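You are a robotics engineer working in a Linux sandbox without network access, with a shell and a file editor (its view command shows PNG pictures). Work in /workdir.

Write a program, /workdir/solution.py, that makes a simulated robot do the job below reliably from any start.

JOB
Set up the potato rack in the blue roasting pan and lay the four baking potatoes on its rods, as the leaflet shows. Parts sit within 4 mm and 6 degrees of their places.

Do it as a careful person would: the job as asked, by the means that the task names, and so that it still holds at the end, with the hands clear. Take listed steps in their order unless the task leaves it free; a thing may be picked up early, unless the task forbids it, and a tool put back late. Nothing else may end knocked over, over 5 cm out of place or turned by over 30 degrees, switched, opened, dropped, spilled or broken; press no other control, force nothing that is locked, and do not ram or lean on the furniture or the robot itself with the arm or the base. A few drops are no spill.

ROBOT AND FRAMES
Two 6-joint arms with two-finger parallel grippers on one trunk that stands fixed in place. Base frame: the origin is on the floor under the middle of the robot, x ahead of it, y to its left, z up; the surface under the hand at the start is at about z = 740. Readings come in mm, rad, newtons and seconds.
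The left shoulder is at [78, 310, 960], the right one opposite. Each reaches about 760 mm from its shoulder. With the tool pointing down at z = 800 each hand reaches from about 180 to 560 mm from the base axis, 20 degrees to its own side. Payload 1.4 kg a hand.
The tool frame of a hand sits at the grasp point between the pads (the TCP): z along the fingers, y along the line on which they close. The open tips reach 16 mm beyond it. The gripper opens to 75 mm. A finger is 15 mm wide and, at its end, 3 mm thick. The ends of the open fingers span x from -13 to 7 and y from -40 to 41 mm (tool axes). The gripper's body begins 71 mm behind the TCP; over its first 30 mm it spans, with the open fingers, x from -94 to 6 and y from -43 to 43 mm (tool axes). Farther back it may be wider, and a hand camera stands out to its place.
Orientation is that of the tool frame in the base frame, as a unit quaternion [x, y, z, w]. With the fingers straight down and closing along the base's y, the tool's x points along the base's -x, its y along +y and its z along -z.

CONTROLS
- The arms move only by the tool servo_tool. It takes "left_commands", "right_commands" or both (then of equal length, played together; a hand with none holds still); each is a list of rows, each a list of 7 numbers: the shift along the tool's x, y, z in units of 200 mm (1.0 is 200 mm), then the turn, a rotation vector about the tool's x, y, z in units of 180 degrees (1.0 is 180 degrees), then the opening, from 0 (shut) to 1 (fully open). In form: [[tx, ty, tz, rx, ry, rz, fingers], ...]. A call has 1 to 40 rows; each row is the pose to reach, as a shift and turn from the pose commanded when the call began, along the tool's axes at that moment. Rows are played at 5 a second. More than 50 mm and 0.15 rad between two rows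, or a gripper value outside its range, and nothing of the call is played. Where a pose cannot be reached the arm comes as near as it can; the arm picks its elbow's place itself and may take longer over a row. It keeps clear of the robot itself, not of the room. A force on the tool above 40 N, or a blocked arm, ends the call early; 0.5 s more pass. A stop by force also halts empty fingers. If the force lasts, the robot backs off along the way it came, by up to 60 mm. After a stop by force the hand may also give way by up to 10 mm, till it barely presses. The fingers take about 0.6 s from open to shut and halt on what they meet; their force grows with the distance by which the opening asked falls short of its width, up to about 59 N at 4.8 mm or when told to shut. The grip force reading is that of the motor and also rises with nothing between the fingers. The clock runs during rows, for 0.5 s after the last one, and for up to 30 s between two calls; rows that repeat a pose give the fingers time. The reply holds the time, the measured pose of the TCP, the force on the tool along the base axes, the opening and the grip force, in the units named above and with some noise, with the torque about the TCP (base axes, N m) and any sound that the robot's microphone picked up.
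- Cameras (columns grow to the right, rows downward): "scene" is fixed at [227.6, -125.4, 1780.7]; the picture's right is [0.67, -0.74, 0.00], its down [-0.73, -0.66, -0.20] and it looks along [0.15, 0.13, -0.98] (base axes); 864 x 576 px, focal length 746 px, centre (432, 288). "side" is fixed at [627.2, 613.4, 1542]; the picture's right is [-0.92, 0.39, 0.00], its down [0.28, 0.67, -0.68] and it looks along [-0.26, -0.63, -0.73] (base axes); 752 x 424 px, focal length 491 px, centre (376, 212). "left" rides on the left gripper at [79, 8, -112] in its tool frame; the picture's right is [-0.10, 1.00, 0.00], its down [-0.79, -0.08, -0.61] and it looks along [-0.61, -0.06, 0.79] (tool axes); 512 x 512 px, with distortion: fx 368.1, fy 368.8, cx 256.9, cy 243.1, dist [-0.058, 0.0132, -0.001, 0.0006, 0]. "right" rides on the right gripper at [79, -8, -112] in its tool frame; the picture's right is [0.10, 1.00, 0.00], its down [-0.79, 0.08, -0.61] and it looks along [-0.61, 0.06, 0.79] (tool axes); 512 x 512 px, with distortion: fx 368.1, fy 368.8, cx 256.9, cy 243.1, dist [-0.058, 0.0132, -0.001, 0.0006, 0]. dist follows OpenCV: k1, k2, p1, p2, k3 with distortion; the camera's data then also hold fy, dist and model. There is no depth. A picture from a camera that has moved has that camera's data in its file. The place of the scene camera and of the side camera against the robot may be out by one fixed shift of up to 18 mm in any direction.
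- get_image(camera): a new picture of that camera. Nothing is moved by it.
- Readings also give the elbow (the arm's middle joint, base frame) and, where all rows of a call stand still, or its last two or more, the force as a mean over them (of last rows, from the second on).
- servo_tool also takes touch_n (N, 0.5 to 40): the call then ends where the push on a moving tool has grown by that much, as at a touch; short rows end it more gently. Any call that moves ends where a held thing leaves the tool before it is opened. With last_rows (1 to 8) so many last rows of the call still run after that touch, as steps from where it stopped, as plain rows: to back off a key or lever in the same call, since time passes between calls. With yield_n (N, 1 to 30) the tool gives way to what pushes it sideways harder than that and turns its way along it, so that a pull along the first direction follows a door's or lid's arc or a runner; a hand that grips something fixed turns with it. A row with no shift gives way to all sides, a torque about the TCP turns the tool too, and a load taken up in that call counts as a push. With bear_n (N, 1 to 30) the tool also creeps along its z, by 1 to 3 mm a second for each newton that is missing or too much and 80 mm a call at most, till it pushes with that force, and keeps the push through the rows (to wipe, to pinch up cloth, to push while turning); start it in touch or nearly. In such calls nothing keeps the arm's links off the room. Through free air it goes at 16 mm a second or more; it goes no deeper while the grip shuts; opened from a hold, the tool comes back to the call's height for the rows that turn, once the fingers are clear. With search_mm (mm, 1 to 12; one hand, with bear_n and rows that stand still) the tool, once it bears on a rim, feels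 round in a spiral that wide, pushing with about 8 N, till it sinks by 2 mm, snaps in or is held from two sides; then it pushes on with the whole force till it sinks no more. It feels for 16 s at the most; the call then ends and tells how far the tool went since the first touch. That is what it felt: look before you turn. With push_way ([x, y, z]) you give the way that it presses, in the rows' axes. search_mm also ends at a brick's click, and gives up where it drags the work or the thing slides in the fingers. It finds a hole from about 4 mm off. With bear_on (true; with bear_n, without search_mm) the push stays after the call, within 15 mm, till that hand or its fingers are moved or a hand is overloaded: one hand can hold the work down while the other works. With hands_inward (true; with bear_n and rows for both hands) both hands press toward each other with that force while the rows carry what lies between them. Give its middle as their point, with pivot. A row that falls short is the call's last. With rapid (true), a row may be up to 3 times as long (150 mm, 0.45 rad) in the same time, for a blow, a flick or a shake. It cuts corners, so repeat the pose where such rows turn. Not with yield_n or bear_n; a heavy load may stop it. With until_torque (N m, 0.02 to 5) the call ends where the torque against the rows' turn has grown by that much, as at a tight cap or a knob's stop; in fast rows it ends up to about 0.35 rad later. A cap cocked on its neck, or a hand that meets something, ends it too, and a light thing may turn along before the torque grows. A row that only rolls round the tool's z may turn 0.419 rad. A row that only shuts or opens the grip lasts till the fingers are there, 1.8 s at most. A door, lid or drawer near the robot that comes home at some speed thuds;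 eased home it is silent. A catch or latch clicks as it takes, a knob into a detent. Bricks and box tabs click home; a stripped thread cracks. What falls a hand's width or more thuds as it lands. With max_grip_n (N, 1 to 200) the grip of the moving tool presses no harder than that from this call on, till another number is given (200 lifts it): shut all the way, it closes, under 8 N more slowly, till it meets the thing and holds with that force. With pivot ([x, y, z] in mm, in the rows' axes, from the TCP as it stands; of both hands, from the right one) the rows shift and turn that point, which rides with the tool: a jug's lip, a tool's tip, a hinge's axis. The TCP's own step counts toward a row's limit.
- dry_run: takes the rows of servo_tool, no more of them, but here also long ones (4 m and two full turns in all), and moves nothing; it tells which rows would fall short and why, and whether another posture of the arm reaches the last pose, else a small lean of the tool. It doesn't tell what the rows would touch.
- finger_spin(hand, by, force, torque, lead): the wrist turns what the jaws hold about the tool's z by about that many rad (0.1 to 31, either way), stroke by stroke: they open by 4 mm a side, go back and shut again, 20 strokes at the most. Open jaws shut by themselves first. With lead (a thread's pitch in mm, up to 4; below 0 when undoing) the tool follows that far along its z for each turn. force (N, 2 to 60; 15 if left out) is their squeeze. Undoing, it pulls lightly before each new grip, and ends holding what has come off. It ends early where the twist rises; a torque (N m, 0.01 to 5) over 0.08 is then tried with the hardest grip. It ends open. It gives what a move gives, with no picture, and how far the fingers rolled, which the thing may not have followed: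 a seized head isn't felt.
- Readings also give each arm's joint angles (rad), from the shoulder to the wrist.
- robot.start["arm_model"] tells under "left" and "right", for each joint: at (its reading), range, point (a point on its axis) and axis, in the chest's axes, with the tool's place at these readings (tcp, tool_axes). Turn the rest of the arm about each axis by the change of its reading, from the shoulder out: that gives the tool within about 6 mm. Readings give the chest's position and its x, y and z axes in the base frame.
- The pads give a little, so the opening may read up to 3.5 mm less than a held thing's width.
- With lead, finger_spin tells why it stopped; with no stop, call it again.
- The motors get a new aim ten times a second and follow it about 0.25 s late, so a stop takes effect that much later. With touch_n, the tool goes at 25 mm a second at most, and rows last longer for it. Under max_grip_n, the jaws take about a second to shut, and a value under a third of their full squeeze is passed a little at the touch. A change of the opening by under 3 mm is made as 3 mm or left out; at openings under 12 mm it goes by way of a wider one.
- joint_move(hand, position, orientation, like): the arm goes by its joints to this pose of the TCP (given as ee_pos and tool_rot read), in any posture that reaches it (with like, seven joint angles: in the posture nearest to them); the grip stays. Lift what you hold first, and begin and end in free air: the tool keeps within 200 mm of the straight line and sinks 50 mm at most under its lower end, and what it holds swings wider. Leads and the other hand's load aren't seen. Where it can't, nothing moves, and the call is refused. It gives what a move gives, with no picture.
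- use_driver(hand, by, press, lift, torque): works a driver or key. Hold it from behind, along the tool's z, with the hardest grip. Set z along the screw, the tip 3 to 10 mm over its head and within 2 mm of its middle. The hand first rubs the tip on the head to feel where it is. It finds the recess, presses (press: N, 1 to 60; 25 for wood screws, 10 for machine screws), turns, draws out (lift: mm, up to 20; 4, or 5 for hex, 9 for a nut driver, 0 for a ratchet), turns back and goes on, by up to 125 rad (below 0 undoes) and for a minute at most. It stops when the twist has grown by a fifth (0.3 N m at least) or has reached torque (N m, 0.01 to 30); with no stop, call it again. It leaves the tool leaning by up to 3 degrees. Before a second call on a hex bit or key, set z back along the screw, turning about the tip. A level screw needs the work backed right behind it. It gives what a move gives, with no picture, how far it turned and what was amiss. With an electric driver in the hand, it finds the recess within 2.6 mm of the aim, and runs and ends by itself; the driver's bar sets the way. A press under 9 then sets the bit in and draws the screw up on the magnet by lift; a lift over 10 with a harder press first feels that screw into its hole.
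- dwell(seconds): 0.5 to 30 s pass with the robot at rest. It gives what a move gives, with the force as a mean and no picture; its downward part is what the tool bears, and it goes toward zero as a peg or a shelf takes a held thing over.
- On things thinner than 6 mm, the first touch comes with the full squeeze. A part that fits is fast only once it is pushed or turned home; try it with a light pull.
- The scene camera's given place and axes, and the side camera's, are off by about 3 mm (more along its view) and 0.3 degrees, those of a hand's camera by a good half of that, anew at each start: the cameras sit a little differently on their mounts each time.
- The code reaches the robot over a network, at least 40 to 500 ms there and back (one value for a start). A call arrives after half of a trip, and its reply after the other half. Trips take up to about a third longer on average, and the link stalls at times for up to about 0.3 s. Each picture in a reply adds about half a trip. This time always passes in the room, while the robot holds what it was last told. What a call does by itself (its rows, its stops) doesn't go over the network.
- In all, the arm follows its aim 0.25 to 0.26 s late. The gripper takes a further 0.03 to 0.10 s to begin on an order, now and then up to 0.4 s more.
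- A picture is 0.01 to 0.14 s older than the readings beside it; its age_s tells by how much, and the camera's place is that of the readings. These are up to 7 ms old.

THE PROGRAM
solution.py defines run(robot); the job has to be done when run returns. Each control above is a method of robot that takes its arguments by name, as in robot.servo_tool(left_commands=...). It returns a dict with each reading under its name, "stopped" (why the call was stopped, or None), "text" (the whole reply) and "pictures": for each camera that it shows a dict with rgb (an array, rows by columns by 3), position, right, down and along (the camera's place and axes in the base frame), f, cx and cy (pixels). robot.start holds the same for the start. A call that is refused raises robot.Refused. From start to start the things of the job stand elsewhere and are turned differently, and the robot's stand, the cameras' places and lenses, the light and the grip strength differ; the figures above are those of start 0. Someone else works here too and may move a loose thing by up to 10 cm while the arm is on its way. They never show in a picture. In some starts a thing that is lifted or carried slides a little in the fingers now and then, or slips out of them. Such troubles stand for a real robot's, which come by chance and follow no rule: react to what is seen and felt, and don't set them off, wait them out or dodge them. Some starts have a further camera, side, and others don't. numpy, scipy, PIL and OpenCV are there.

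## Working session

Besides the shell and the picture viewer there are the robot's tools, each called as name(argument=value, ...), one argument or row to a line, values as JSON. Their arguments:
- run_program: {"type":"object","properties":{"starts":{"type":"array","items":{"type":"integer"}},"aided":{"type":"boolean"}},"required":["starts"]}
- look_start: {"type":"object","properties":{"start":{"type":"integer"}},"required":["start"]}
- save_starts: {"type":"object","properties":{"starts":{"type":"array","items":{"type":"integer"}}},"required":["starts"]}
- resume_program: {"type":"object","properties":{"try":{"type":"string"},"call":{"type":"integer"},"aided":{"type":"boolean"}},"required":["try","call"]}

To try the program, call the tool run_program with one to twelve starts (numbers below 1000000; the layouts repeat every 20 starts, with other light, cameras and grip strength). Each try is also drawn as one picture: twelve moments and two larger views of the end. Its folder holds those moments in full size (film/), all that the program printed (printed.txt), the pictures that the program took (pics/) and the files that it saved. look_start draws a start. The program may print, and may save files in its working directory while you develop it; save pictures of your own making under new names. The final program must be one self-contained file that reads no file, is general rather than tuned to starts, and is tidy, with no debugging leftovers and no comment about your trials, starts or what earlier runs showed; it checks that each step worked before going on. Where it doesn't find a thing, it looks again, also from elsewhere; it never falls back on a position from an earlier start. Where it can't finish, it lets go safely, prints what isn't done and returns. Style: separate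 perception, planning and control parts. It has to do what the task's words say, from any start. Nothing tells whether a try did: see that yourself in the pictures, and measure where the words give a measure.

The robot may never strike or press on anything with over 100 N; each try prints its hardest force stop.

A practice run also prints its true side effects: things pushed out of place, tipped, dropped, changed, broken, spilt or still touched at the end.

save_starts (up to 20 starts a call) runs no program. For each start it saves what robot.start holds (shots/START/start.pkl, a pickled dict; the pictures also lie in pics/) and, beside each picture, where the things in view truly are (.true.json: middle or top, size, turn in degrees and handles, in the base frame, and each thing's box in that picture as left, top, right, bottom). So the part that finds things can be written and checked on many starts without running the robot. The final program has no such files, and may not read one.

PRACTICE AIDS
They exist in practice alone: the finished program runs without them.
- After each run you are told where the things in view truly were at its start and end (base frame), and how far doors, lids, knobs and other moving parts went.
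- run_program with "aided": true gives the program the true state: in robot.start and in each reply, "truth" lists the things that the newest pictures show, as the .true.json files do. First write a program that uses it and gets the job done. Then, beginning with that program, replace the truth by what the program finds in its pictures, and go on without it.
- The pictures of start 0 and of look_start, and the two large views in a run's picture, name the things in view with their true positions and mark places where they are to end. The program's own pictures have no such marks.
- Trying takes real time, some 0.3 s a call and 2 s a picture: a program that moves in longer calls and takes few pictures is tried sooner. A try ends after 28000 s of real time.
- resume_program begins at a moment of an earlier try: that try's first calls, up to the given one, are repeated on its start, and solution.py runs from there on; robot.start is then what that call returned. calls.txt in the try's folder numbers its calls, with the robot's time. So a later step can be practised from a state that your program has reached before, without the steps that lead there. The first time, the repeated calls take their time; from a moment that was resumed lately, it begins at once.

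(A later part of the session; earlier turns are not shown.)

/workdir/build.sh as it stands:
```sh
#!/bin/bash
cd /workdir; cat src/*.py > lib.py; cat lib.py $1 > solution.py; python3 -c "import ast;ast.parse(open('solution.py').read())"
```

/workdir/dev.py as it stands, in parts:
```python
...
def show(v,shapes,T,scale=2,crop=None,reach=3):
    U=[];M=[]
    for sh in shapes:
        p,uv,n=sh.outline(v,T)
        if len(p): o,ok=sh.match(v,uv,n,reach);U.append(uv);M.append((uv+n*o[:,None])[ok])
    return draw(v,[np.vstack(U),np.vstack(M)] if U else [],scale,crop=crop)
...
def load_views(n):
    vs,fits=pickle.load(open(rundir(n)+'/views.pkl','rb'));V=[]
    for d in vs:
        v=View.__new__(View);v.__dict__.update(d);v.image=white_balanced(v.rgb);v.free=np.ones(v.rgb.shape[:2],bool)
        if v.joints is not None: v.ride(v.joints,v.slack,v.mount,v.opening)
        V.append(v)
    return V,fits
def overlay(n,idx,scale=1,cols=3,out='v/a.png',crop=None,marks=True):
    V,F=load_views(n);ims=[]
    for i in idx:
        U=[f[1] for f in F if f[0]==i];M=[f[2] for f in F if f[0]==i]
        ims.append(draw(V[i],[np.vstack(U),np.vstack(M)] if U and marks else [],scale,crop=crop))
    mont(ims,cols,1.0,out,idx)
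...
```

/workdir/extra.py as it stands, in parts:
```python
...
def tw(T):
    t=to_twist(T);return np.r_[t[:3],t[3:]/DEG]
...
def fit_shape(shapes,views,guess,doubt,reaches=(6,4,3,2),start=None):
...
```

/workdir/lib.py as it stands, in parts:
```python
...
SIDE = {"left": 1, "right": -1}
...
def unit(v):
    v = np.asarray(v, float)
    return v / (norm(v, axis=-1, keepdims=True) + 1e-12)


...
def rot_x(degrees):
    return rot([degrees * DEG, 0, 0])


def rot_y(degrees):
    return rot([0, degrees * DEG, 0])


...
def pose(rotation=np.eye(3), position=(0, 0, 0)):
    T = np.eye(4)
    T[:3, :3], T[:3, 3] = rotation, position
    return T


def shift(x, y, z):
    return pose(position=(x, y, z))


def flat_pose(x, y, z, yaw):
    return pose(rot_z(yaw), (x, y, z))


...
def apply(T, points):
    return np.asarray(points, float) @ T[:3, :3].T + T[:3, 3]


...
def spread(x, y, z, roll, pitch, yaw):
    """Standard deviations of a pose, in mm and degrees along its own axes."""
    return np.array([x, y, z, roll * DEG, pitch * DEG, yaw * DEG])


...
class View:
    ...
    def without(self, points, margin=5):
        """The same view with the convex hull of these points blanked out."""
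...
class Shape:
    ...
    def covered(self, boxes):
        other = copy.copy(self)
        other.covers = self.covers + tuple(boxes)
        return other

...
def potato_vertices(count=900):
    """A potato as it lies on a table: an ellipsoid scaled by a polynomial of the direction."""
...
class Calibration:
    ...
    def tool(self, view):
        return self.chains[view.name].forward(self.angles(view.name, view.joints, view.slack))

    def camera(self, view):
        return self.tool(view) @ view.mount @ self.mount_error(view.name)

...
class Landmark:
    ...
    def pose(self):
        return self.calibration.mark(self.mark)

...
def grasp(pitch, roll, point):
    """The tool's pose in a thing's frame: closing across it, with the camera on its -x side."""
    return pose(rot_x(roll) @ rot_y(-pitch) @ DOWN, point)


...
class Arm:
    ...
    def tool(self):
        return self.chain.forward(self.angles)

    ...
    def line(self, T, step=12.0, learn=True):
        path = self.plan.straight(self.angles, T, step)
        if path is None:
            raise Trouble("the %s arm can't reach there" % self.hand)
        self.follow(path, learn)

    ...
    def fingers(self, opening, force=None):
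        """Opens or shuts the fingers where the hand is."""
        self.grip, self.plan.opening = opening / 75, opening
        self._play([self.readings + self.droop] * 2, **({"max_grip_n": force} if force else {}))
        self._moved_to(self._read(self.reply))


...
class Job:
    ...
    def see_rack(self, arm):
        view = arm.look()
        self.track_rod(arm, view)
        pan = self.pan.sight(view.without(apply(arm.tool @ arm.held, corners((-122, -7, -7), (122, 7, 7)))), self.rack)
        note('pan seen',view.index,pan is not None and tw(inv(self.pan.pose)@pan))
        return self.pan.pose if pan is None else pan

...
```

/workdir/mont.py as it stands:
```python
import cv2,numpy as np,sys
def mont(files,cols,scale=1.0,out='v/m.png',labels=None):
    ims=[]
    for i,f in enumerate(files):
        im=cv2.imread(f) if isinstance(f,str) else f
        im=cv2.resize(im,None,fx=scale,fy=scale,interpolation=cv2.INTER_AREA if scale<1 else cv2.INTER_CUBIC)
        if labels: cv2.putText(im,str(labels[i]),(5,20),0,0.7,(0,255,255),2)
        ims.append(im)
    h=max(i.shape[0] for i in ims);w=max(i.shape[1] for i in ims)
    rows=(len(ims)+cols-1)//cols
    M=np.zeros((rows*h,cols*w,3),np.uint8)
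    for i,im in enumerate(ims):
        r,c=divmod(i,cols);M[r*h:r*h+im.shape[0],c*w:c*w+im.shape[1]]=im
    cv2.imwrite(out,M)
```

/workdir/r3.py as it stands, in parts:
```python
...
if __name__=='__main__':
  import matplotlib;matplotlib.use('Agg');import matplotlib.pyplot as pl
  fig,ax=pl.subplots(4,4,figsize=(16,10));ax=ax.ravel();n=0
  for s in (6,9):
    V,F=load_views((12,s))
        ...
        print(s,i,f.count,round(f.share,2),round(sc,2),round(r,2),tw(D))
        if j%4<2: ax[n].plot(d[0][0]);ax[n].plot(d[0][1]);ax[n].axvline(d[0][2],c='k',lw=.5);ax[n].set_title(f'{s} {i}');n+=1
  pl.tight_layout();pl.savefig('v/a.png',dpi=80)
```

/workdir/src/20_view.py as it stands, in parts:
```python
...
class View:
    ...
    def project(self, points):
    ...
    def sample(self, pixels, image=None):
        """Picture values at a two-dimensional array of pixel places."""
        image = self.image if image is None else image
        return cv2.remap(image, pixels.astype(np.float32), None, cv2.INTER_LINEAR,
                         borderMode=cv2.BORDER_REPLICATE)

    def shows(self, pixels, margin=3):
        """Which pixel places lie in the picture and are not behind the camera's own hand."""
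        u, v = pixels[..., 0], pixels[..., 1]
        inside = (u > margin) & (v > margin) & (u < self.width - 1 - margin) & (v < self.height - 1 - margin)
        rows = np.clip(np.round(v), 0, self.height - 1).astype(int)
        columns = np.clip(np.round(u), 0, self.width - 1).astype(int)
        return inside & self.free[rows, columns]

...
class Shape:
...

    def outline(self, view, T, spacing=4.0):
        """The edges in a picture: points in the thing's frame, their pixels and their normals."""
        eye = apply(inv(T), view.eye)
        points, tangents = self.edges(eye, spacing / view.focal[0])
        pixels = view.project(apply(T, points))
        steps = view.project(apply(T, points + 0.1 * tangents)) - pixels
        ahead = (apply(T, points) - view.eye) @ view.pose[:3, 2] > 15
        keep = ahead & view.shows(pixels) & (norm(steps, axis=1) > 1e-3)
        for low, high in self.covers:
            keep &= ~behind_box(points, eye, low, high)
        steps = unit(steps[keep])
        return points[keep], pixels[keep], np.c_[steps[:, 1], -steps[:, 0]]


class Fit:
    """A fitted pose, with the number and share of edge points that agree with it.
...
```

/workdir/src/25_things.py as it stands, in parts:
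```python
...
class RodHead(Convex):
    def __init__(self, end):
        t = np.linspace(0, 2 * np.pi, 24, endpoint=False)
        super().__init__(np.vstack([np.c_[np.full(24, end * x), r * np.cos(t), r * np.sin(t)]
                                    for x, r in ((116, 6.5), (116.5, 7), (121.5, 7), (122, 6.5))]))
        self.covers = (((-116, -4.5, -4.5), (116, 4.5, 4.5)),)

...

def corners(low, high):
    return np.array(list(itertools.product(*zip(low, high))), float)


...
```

```bash
cd /workdir; python3 - <<'E'
s=open('r3.py').read()
s=s.replace("  import matplotlib;matplotlib.use('Agg');import matplotlib.pyplot as pl\n  fig,ax=pl.subplots(4,4,figsize=(16,10));ax=ax.ravel();n=0\n","  ims=[]\n")
s=s[:s.index("        if j%4<2")]+'''        if j%4<2:
            im=np.full((200,400,3),255,np.uint8)
            for y,c in (((d[0][0]-3.3)*70,(255,0,0)),(d[0][1]*12+70,(0,0,255))): cv2.polylines(im,[np.c_[np.arange(len(y))*2,199-y].astype(np.int32)],False,c)
            cv2.line(im,(int(d[0][2])*2,0),(int(d[0][2])*2,200),(0,0,0));ims.append(im)
  mont(ims,4,0.8,'v/a.png')
'''
open('r3.py','w').write(s)
E
python3 r3.py
```

```text
6 23 28 0.41 0.35 3.31 [-3.52 -0.53 -3.42 -0.   -0.8   0.  ]
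6 24 75 0.9 0.61 3.66 [-2.36 -1.14 -0.25  0.    0.2   0.  ]
6 25 40 0.56 0.52 3.39 [ 5.19  0.12 -8.73  0.   -2.    0.  ]
6 26 46 0.66 0.55 2.21 [ 5.78  0.16 -9.51  0.   -2.   -0.  ]
6 31 28 0.36 0.4 3.13 [ 2.08 -0.16 -3.66 -0.   -0.9   0.  ]
6 32 77 0.92 0.57 3.91 [ 0.   -1.17  1.97 -0.    0.4   0.  ]
6 33 44 0.56 0.58 3.44 [ 2.8  -0.36 -1.09  0.   -0.2   0.  ]
6 34 38 0.46 0.55 4.7 [-1.07 -1.22 11.7   0.   -7.    0.  ]
6 39 69 0.8 0.32 3.35 [-2.49 -1.26  2.29  0.    0.7   0.  ]
6 40 81 0.94 0.54 3.8 [-2.34 -1.19  2.63 -0.    0.3   0.  ]
6 41 37 0.51 0.47 3.71 [ 5.55  0.1  -6.   -0.   -1.7  -0.  ]
6 42 39 0.51 0.44 2.3 [ 3.37 -0.56 -3.67 -0.   -1.2   0.  ]
6 47 30 0.39 0.35 3.18 [ 0.1  -0.07 -4.92  0.   -0.8   0.  ]
6 48 79 0.95 0.59 3.66 [-1.01 -1.21  0.3   0.    0.4   0.  ]
6 49 56 0.66 0.54 3.52 [-2.09 -1.12  1.15 -0.    0.7   0.  ]
6 50 39 0.55 0.45 3.45 [ 7.02  0.01 -8.48 -0.   -1.7   0.  ]
9 23 66 0.81 0.42 2.99 [ 1.    1.03 -1.28 -0.    0.8  -0.  ]
9 24 73 0.9 0.57 3.28 [ 1.27  1.07 -1.25  0.    0.6  -0.  ]
9 25 48 0.59 0.49 3.43 [ 0.72  0.89 -0.68  0.    0.6  -0.  ]
9 26 73 0.9 0.57 3.43 [ 0.94  0.95 -0.93  0.    0.6  -0.  ]
9 31 37 0.45 0.39 3.79 [-1.82  1.46  8.74 -0.   -6.5  -0.  ]
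9 32 81 0.94 0.53 3.36 [-0.25  1.36 -1.45  0.    4.1  -0.  ]
9 33 68 0.79 0.5 3.38 [-0.27  1.29 -1.33  0.    4.1  -0.  ]
9 34 72 0.84 0.53 3.38 [-0.24  1.27 -1.36  0.    4.1  -0.  ]
9 39 73 0.89 0.4 2.69 [-0.9   1.42 -1.18  0.    1.   -0.  ]
9 40 62 0.74 0.58 3.39 [-1.81  0.88  0.01  0.    0.9  -0.  ]
9 41 69 0.83 0.45 3.2 [-1.12  1.27 -0.49 -0.    0.7  -0.  ]
9 42 53 0.63 0.37 3.25 [-1.34  1.08 -0.65  0.    1.   -0.  ]
9 47 69 0.83 0.38 2.66 [-2.4   1.38 -2.26  0.    1.3  -0.  ]
9 48 75 0.9 0.56 3.27 [-2.37  1.23 -1.95  0.    1.   -0.  ]
9 49 68 0.82 0.51 3.23 [-2.42  1.15 -1.71  0.    0.9  -0.  ]
9 50 61 0.73 0.57 3.13 [-2.54  1.09 -1.75  0.    1.   -0.  ]
```

View /workdir/v/a.png

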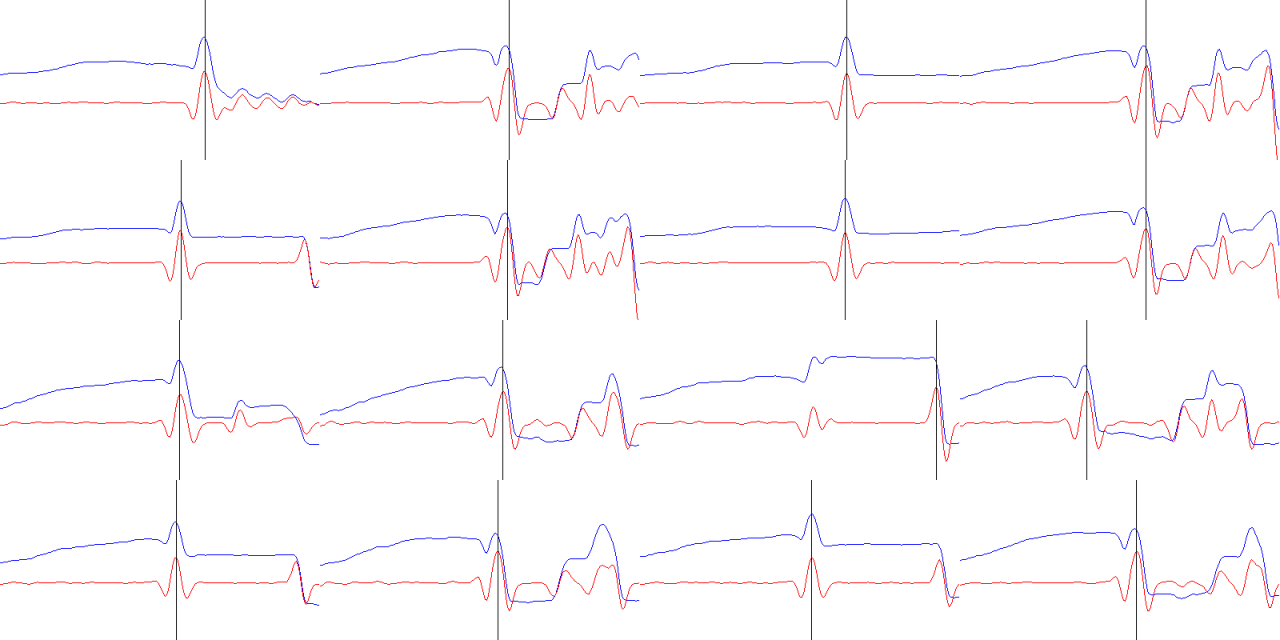

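```bash
cd /workdir; python3 - <<'E'
s=open('src/20_view.py').read()
s=s.replace('''    def outline(self, view, T, spacing=4.0):''','''    def scores(self, view, T, moves):
        """How well the edges lie on those of a picture (0 to 1), for each shift in the thing's frame."""
        points, _, normals = self.outline(view, T, 5.0)
        if not len(points):
            return np.zeros(len(moves))
        light = cv2.GaussianBlur(np.log(view.image + 20), (0, 0), 1.0)
        places = view.project(apply(T, points + moves[:, None]))
        down, right = (view.sample(places, np.gradient(light, axis=k)) for k in (0, 1))
        nx, ny = normals[:, :1], normals[:, 1:]
        strength = (np.abs(right * nx + down * ny) - np.abs(right * ny - down * nx)).max(2)
        return (np.clip(strength / 0.05, 0, 1) * view.shows(places)).mean(1)

    def outline(self, view, T, spacing=4.0):''')
open('src/20_view.py','w').write(s)
s=open('src/25_things.py').read()
s=s.replace("((116, 6.5), (116.5, 7), (121.5, 7), (122, 6.5))","((116, 6.9), (116.2, 7), (121, 7), (122, 6))")
s=s.replace('''def corners(low, high):''','''def fit_held_rod(view, T):
    """Finds a rod in the fingers of the hand that took the picture, by its two heads.

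    The near head is close to the camera. The far one is the first bright ridge along the shaft,
    in the slit between the fingers.
    """
    head, doubt = RodHead(-1), spread(1.5, 1, 1.5, 0.01, 0.01, 0.01)
    sight = unit(([-119, 0, 0] - apply(inv(T), view.eye)) * [1, 0, 1])
    grid = itertools.product(np.arange(-8, 8.1, 2), np.arange(-2.8, 2.9, 0.35), np.arange(-12, 12.1, 0.35))
    moves = np.array(list(grid)) @ [sight, [0, 1, 0], np.cross(sight, [0, 1, 0])]
    scores = head.scores(view, T, moves) * (1 - 0.01 * norm(moves, axis=1))
    T = fit_shape([head], [view], T @ shift(*moves[scores.argmax()]), doubt, (4, 3, 2)).pose
    poses = [T @ shift(-119, 0, 0) @ pose(rot_y(angle)) @ shift(119, 0, 0) for angle in np.arange(11, -8, -0.1)]
    pixels = view.project([[apply(P, (119, y, np.sqrt(49 - y * y))) for P in poses]
                           for y in np.array([-1, -2, -3]) * SIDE[view.name]])
    ridge = -gaussian_filter1d(np.log(view.sample(pixels).mean((0, 2)) + 20), 2.5, order=2)
    if ridge.max() < 0.008:
        return Fit(T)
    first = np.argmax(ridge > 0.008)
    return fit_shape([head], [view], poses[first + ridge[first:first + 12].argmax()] @ pose(), doubt, (3, 2))


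def corners(low, high):''')
s=s.replace(" @ pose(), doubt",", doubt")
open('src/25_things.py','w').write(s)
E
./build.sh extra.py; cat > r3.py <<'E'
from dev import *
import time
for s in (6,9):
    V,F=load_views((12,s))
    idx=[int(l.split()[3]) for l in open(f'runs/012_start{s}/log.txt') if l.startswith('rod in hand')]
    for j,i in enumerate(idx):
        v=V[i];tool=v.pose@inv(v.mount);G=tool@inv(grasp(30,0,(-49,0,4.3)));t=time.time()
        f=fit_held_rod(v,G);D=inv(G@shift(-49,0,0))@f.pose@shift(-49,0,0)
        print(s,i,f.count,round(f.share,2),tw(D),round(time.time()-t,2))
E
python3 r3.py
```

```text
6 23 62 0.75 [-3.   -1.11 -0.54  0.    0.7   0.  ] 0.17
6 24 75 0.9 [-3.04 -1.17 -0.06  0.    0.3   0.  ] 0.12
6 25 61 0.73 [-3.21 -1.15  0.04  0.    0.4  -0.  ] 0.12
6 26 67 0.81 [-3.17 -1.18 -0.15  0.    0.5   0.  ] 0.12
6 31 66 0.79 [-0.76 -1.31  1.91  0.    0.8   0.  ] 0.12
6 32 76 0.9 [-0.73 -1.21  2.08  0.    0.6   0.  ] 0.11
6 33 64 0.76 [-0.72 -1.23  1.98  0.    0.7   0.  ] 0.12
6 34 62 0.74 [-0.78 -1.2   1.93  0.    0.8   0.  ] 0.12
6 39 68 0.79 [-3.18 -1.3   2.36  0.    0.9   0.  ] 0.12
6 40 82 0.95 [-3.14 -1.24  2.7   0.    0.6  -0.  ] 0.12
6 41 71 0.82 [-3.37 -1.17  2.85 -0.    0.7   0.  ] 0.12
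6 42 62 0.71 [-3.34 -1.15  2.84 -0.    0.7   0.  ] 0.12
6 47 70 0.83 [-1.85 -1.26  0.12  0.    0.9  -0.  ] 0.12
6 48 79 0.95 [-1.68 -1.24  0.48  0.    0.5   0.  ] 0.12
6 49 57 0.68 [-2.37 -1.15  1.14 -0.    0.6   0.  ] 0.12
6 50 66 0.79 [-2.11 -1.26  0.84  0.    0.6   0.  ] 0.12
9 23 62 0.77 [ 0.35  0.99 -0.9   0.    0.7   0.  ] 0.15
9 24 75 0.93 [ 0.55  1.02 -0.8   0.    0.5   0.  ] 0.15
9 25 49 0.6 [ 0.18  0.88 -0.53  0.    0.6  -0.  ] 0.12
9 26 71 0.88 [ 0.31  0.93 -0.67  0.    0.6   0.  ] 0.12
9 31 73 0.88 [-1.38  1.46 -0.83  0.    1.1   0.  ] 0.12
9 32 78 0.91 [-0.89  1.33 -1.07  0.    4.   -0.  ] 0.12
9 33 65 0.76 [-0.98  1.22 -0.86  0.    4.    0.  ] 0.12
9 34 72 0.84 [-0.89  1.22 -0.94  0.    4.   -0.  ] 0.12
9 39 74 0.9 [-1.53  1.38 -0.92 -0.    1.   -0.  ] 0.12
9 40 70 0.84 [-1.94  1.02 -0.18  0.    0.8   0.  ] 0.12
9 41 69 0.83 [-1.72  1.24 -0.27  0.    0.7  -0.  ] 0.12
9 42 53 0.64 [-1.74  1.15 -0.5   0.    0.9  -0.  ] 0.12
9 47 71 0.86 [-3.04  1.35 -1.87 -0.    1.2  -0.  ] 0.13
9 48 74 0.89 [-3.03  1.19 -1.53  0.    0.9   0.  ] 0.13
9 49 71 0.86 [-3.11  1.1  -1.39 -0.    0.9   0.  ] 0.12
9 50 60 0.72 [-3.21  1.04 -1.33 -0.    0.9  -0.  ] 0.13
```

```bash
cd /workdir; grep "fit \[4[012]\] PanRim" runs/012_start*/log.txt; python3 -c "
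from dev import *
V,F=load_views((12,9));n=len(V)
overlay((12,9),[40,42,44,n-3,n-2,n-1],1,3,'v/a.png')
"
```

```text
runs/012_start6/log.txt:   fit [40] PanRim 34 1.0 [ 1.03  0.31  0.75  0.   -0.19  0.07]
runs/012_start6/log.txt:   fit [41] PanRim 34 1.0 [ 0.36  0.6   1.12  0.09 -0.07  0.07]
runs/012_start6/log.txt:   fit [42] PanRim 35 1.0 [ 0.37  0.41  0.91  0.06 -0.07  0.05]
runs/012_start9/log.txt:   fit [40] PanRim 11 0.5 [ 0.56 -0.38 -0.42 -0.01 -0.04 -0.03]
runs/012_start9/log.txt:   fit [41] PanRim 0 0.0 [ 0. -0.  0.  0.  0. -0.]
runs/012_start9/log.txt:   fit [42] PanRim 0 0.0 [ 0. -0.  0.  0.  0. -0.]
```

View /workdir/v/a.png

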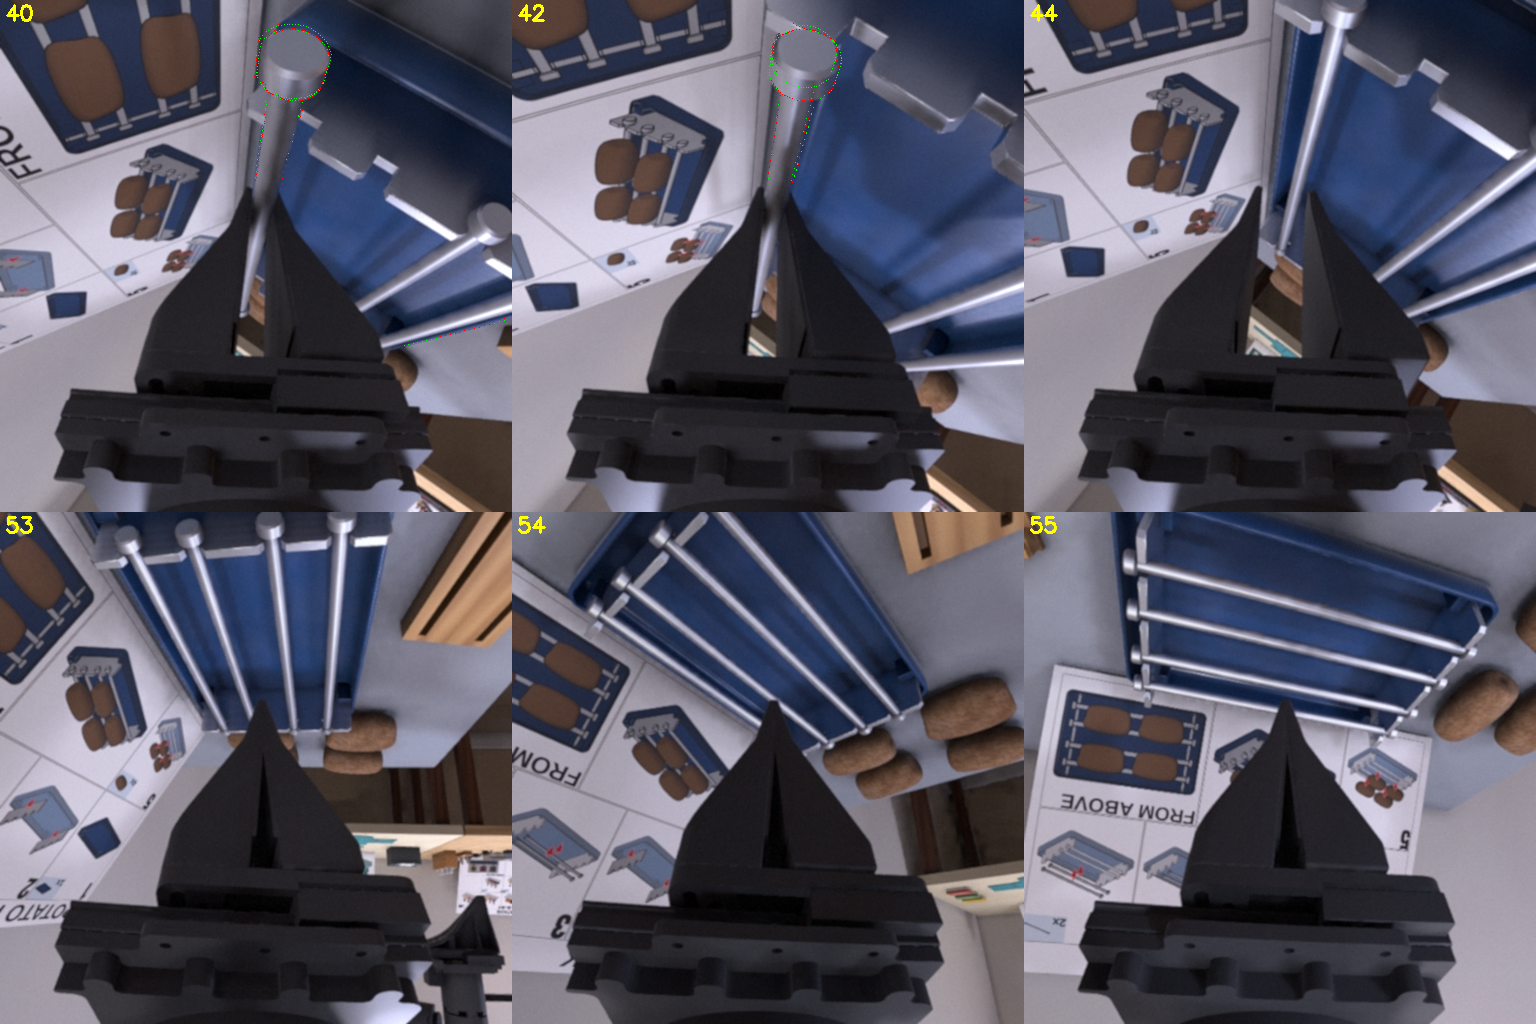

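```bash
cd /workdir; cat > q2.py <<'E'
from dev import *
v=potato_vertices(6000)
for a in (-13,0,13):
    w=v@rot_x(a).T;print(a,w.min(0),w.max(0))
w=v@rot_x(-13).T
# rest height and side shift on two rods for a range of rolls
for roll in (-26,-13,-6,0,6,13,26,180):
    u=w@rot_x(roll).T;best=None
    for y in np.arange(-6,6,0.1):
        z=max(np.max(np.where(np.abs(u[:,1]+y-c)<4,np.sqrt(np.maximum(16-(u[:,1]+y-c)**2,0))-u[:,2],-99)) for c in (-17,17))
        if best is None or z<best[0]: best=(z,y)
    print(roll,np.round(best,2))
class PlateTop(Plate):
    def edges(self, eye, spacing):
        points, tangents = super().edges(eye, spacing)
        return points[points[:, 2] > 30], tangents[points[:, 2] > 30]
import json
ims=[]
for s in (6,9):
    V,F=load_views((12,s));L=open(f'runs/012_start{s}/log.txt').read().split('\n')
    t=np.array([l for l in L if l.startswith('chi')][0].split('pan [')[1].split(']')[0].split(),float);pan=flat_pose(*t[:3],t[5])
    idx=[int(l.split()[2]) for l in L if l.startswith('pan seen')]
    for j,i in enumerate(idx):
        v=V[i];tool=v.pose@inv(v.mount);R=fit_held_rod(v,tool@inv(grasp(30,0,(-49,0,4.3)))).pose
        w=v.without(apply(R,RodHead(-1).vertices)).without(apply(R,corners((-116,-4,-4),(122,4,4))))
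        G=pan@shift(0,-110,3.5);rods=[((x-7,-12,37),(x+7,232,51)) for x in (-21,-55,55,21)[:j//3]]
        sh=[PlateTop().covered(rods)]
        f=fit_shape(sh,[w],G,spread(2.5,2,1.2,1.5,0.3,0.5),(12,8,5,3,2))
        print(s,i,f.count,round(f.share,2),tw(inv(G)@f.pose@shift(0,0,44))-[0,0,44,0,0,0])
        if s==9 and j%3!=1: ims.append(show(w,sh,f.pose,1,(0,0,512,260)))
mont(ims,2,1.4,'v/a.png')
E
python3 q2.py
```

```text
-13 [-44.5  -27.44 -23.71] [43.51 26.28 19.55]
0 [-44.5  -26.67 -23.93] [43.51 26.57 20.48]
13 [-44.5  -25.62 -25.09] [43.51 26.48 21.67]
-26 [23.52 -2.4 ]
-13 [23.75 -1.9 ]
-6 [24.02 -1.3 ]
0 [24.26 -0.5 ]
6 [24.41  0.7 ]
13 [24.45  2.1 ]
26 [24.34  3.7 ]
180 [19.68  1.  ]
6 24 299 0.9 [ 0.35  2.68 -0.81 -0.38 -0.07  0.02]
6 25 284 0.86 [ 0.11  3.29 -0.19 -0.3  -0.16  0.14]
6 26 113 0.39 [ 1.62  0.98 -2.99 -0.66 -0.11  0.1 ]
6 32 180 0.9 [ 1.51  2.66 -0.84 -0.53 -0.11  0.17]
6 33 200 0.89 [ 1.17  3.57 -0.51 -0.03 -0.28  0.1 ]
6 34 193 0.91 [ 1.21  3.55 -1.37 -0.04 -0.16  0.09]
6 40 183 0.92 [ 2.2   3.17 -1.13 -1.07  0.    0.39]
6 41 173 0.78 [ 1.76  4.02 -1.14 -0.52  0.08  0.34]
6 42 194 0.83 [ 1.55  3.92 -1.22 -0.56  0.23  0.51]
6 48 186 0.96 [ 1.54  2.98 -1.8  -1.2   0.05  0.34]
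6 49 181 0.87 [ 1.15  3.4  -0.87 -1.43 -0.11  0.29]
6 50 186 0.84 [ 1.48  3.02 -0.77 -0.96 -0.16  0.26]
9 24 286 0.88 [ 1.41  1.34 -2.82  0.13  0.08  0.14]
9 25 292 0.89 [ 1.74  1.25 -2.07  0.11 -0.29  0.25]
9 26 246 0.85 [ 1.64  0.96 -2.69 -0.04 -0.19  0.23]
9 32 200 0.95 [ 2.17  1.11 -2.52  0.3  -0.03  0.38]
9 33 213 0.9 [ 1.91  0.64 -2.64  1.04 -0.35  0.05]
9 34 217 0.9 [ 2.09 -0.16 -2.54  1.   -0.4  -0.11]
9 40 198 0.92 [ 2.75  0.25 -2.42 -0.35 -0.02  0.45]
9 41 221 0.91 [ 2.59  0.09 -1.96  0.58 -0.1   0.44]
9 42 207 0.88 [ 2.99  0.16 -2.13  0.4   0.    0.52]
9 48 184 0.94 [ 2.32 -0.   -2.68  0.24  0.02  0.4 ]
9 49 160 0.96 [ 2.46 -0.13 -1.73  0.84 -0.07  0.41]
9 50 146 0.95 [ 3.01 -0.22 -1.47  0.86 -0.07  0.37]
```

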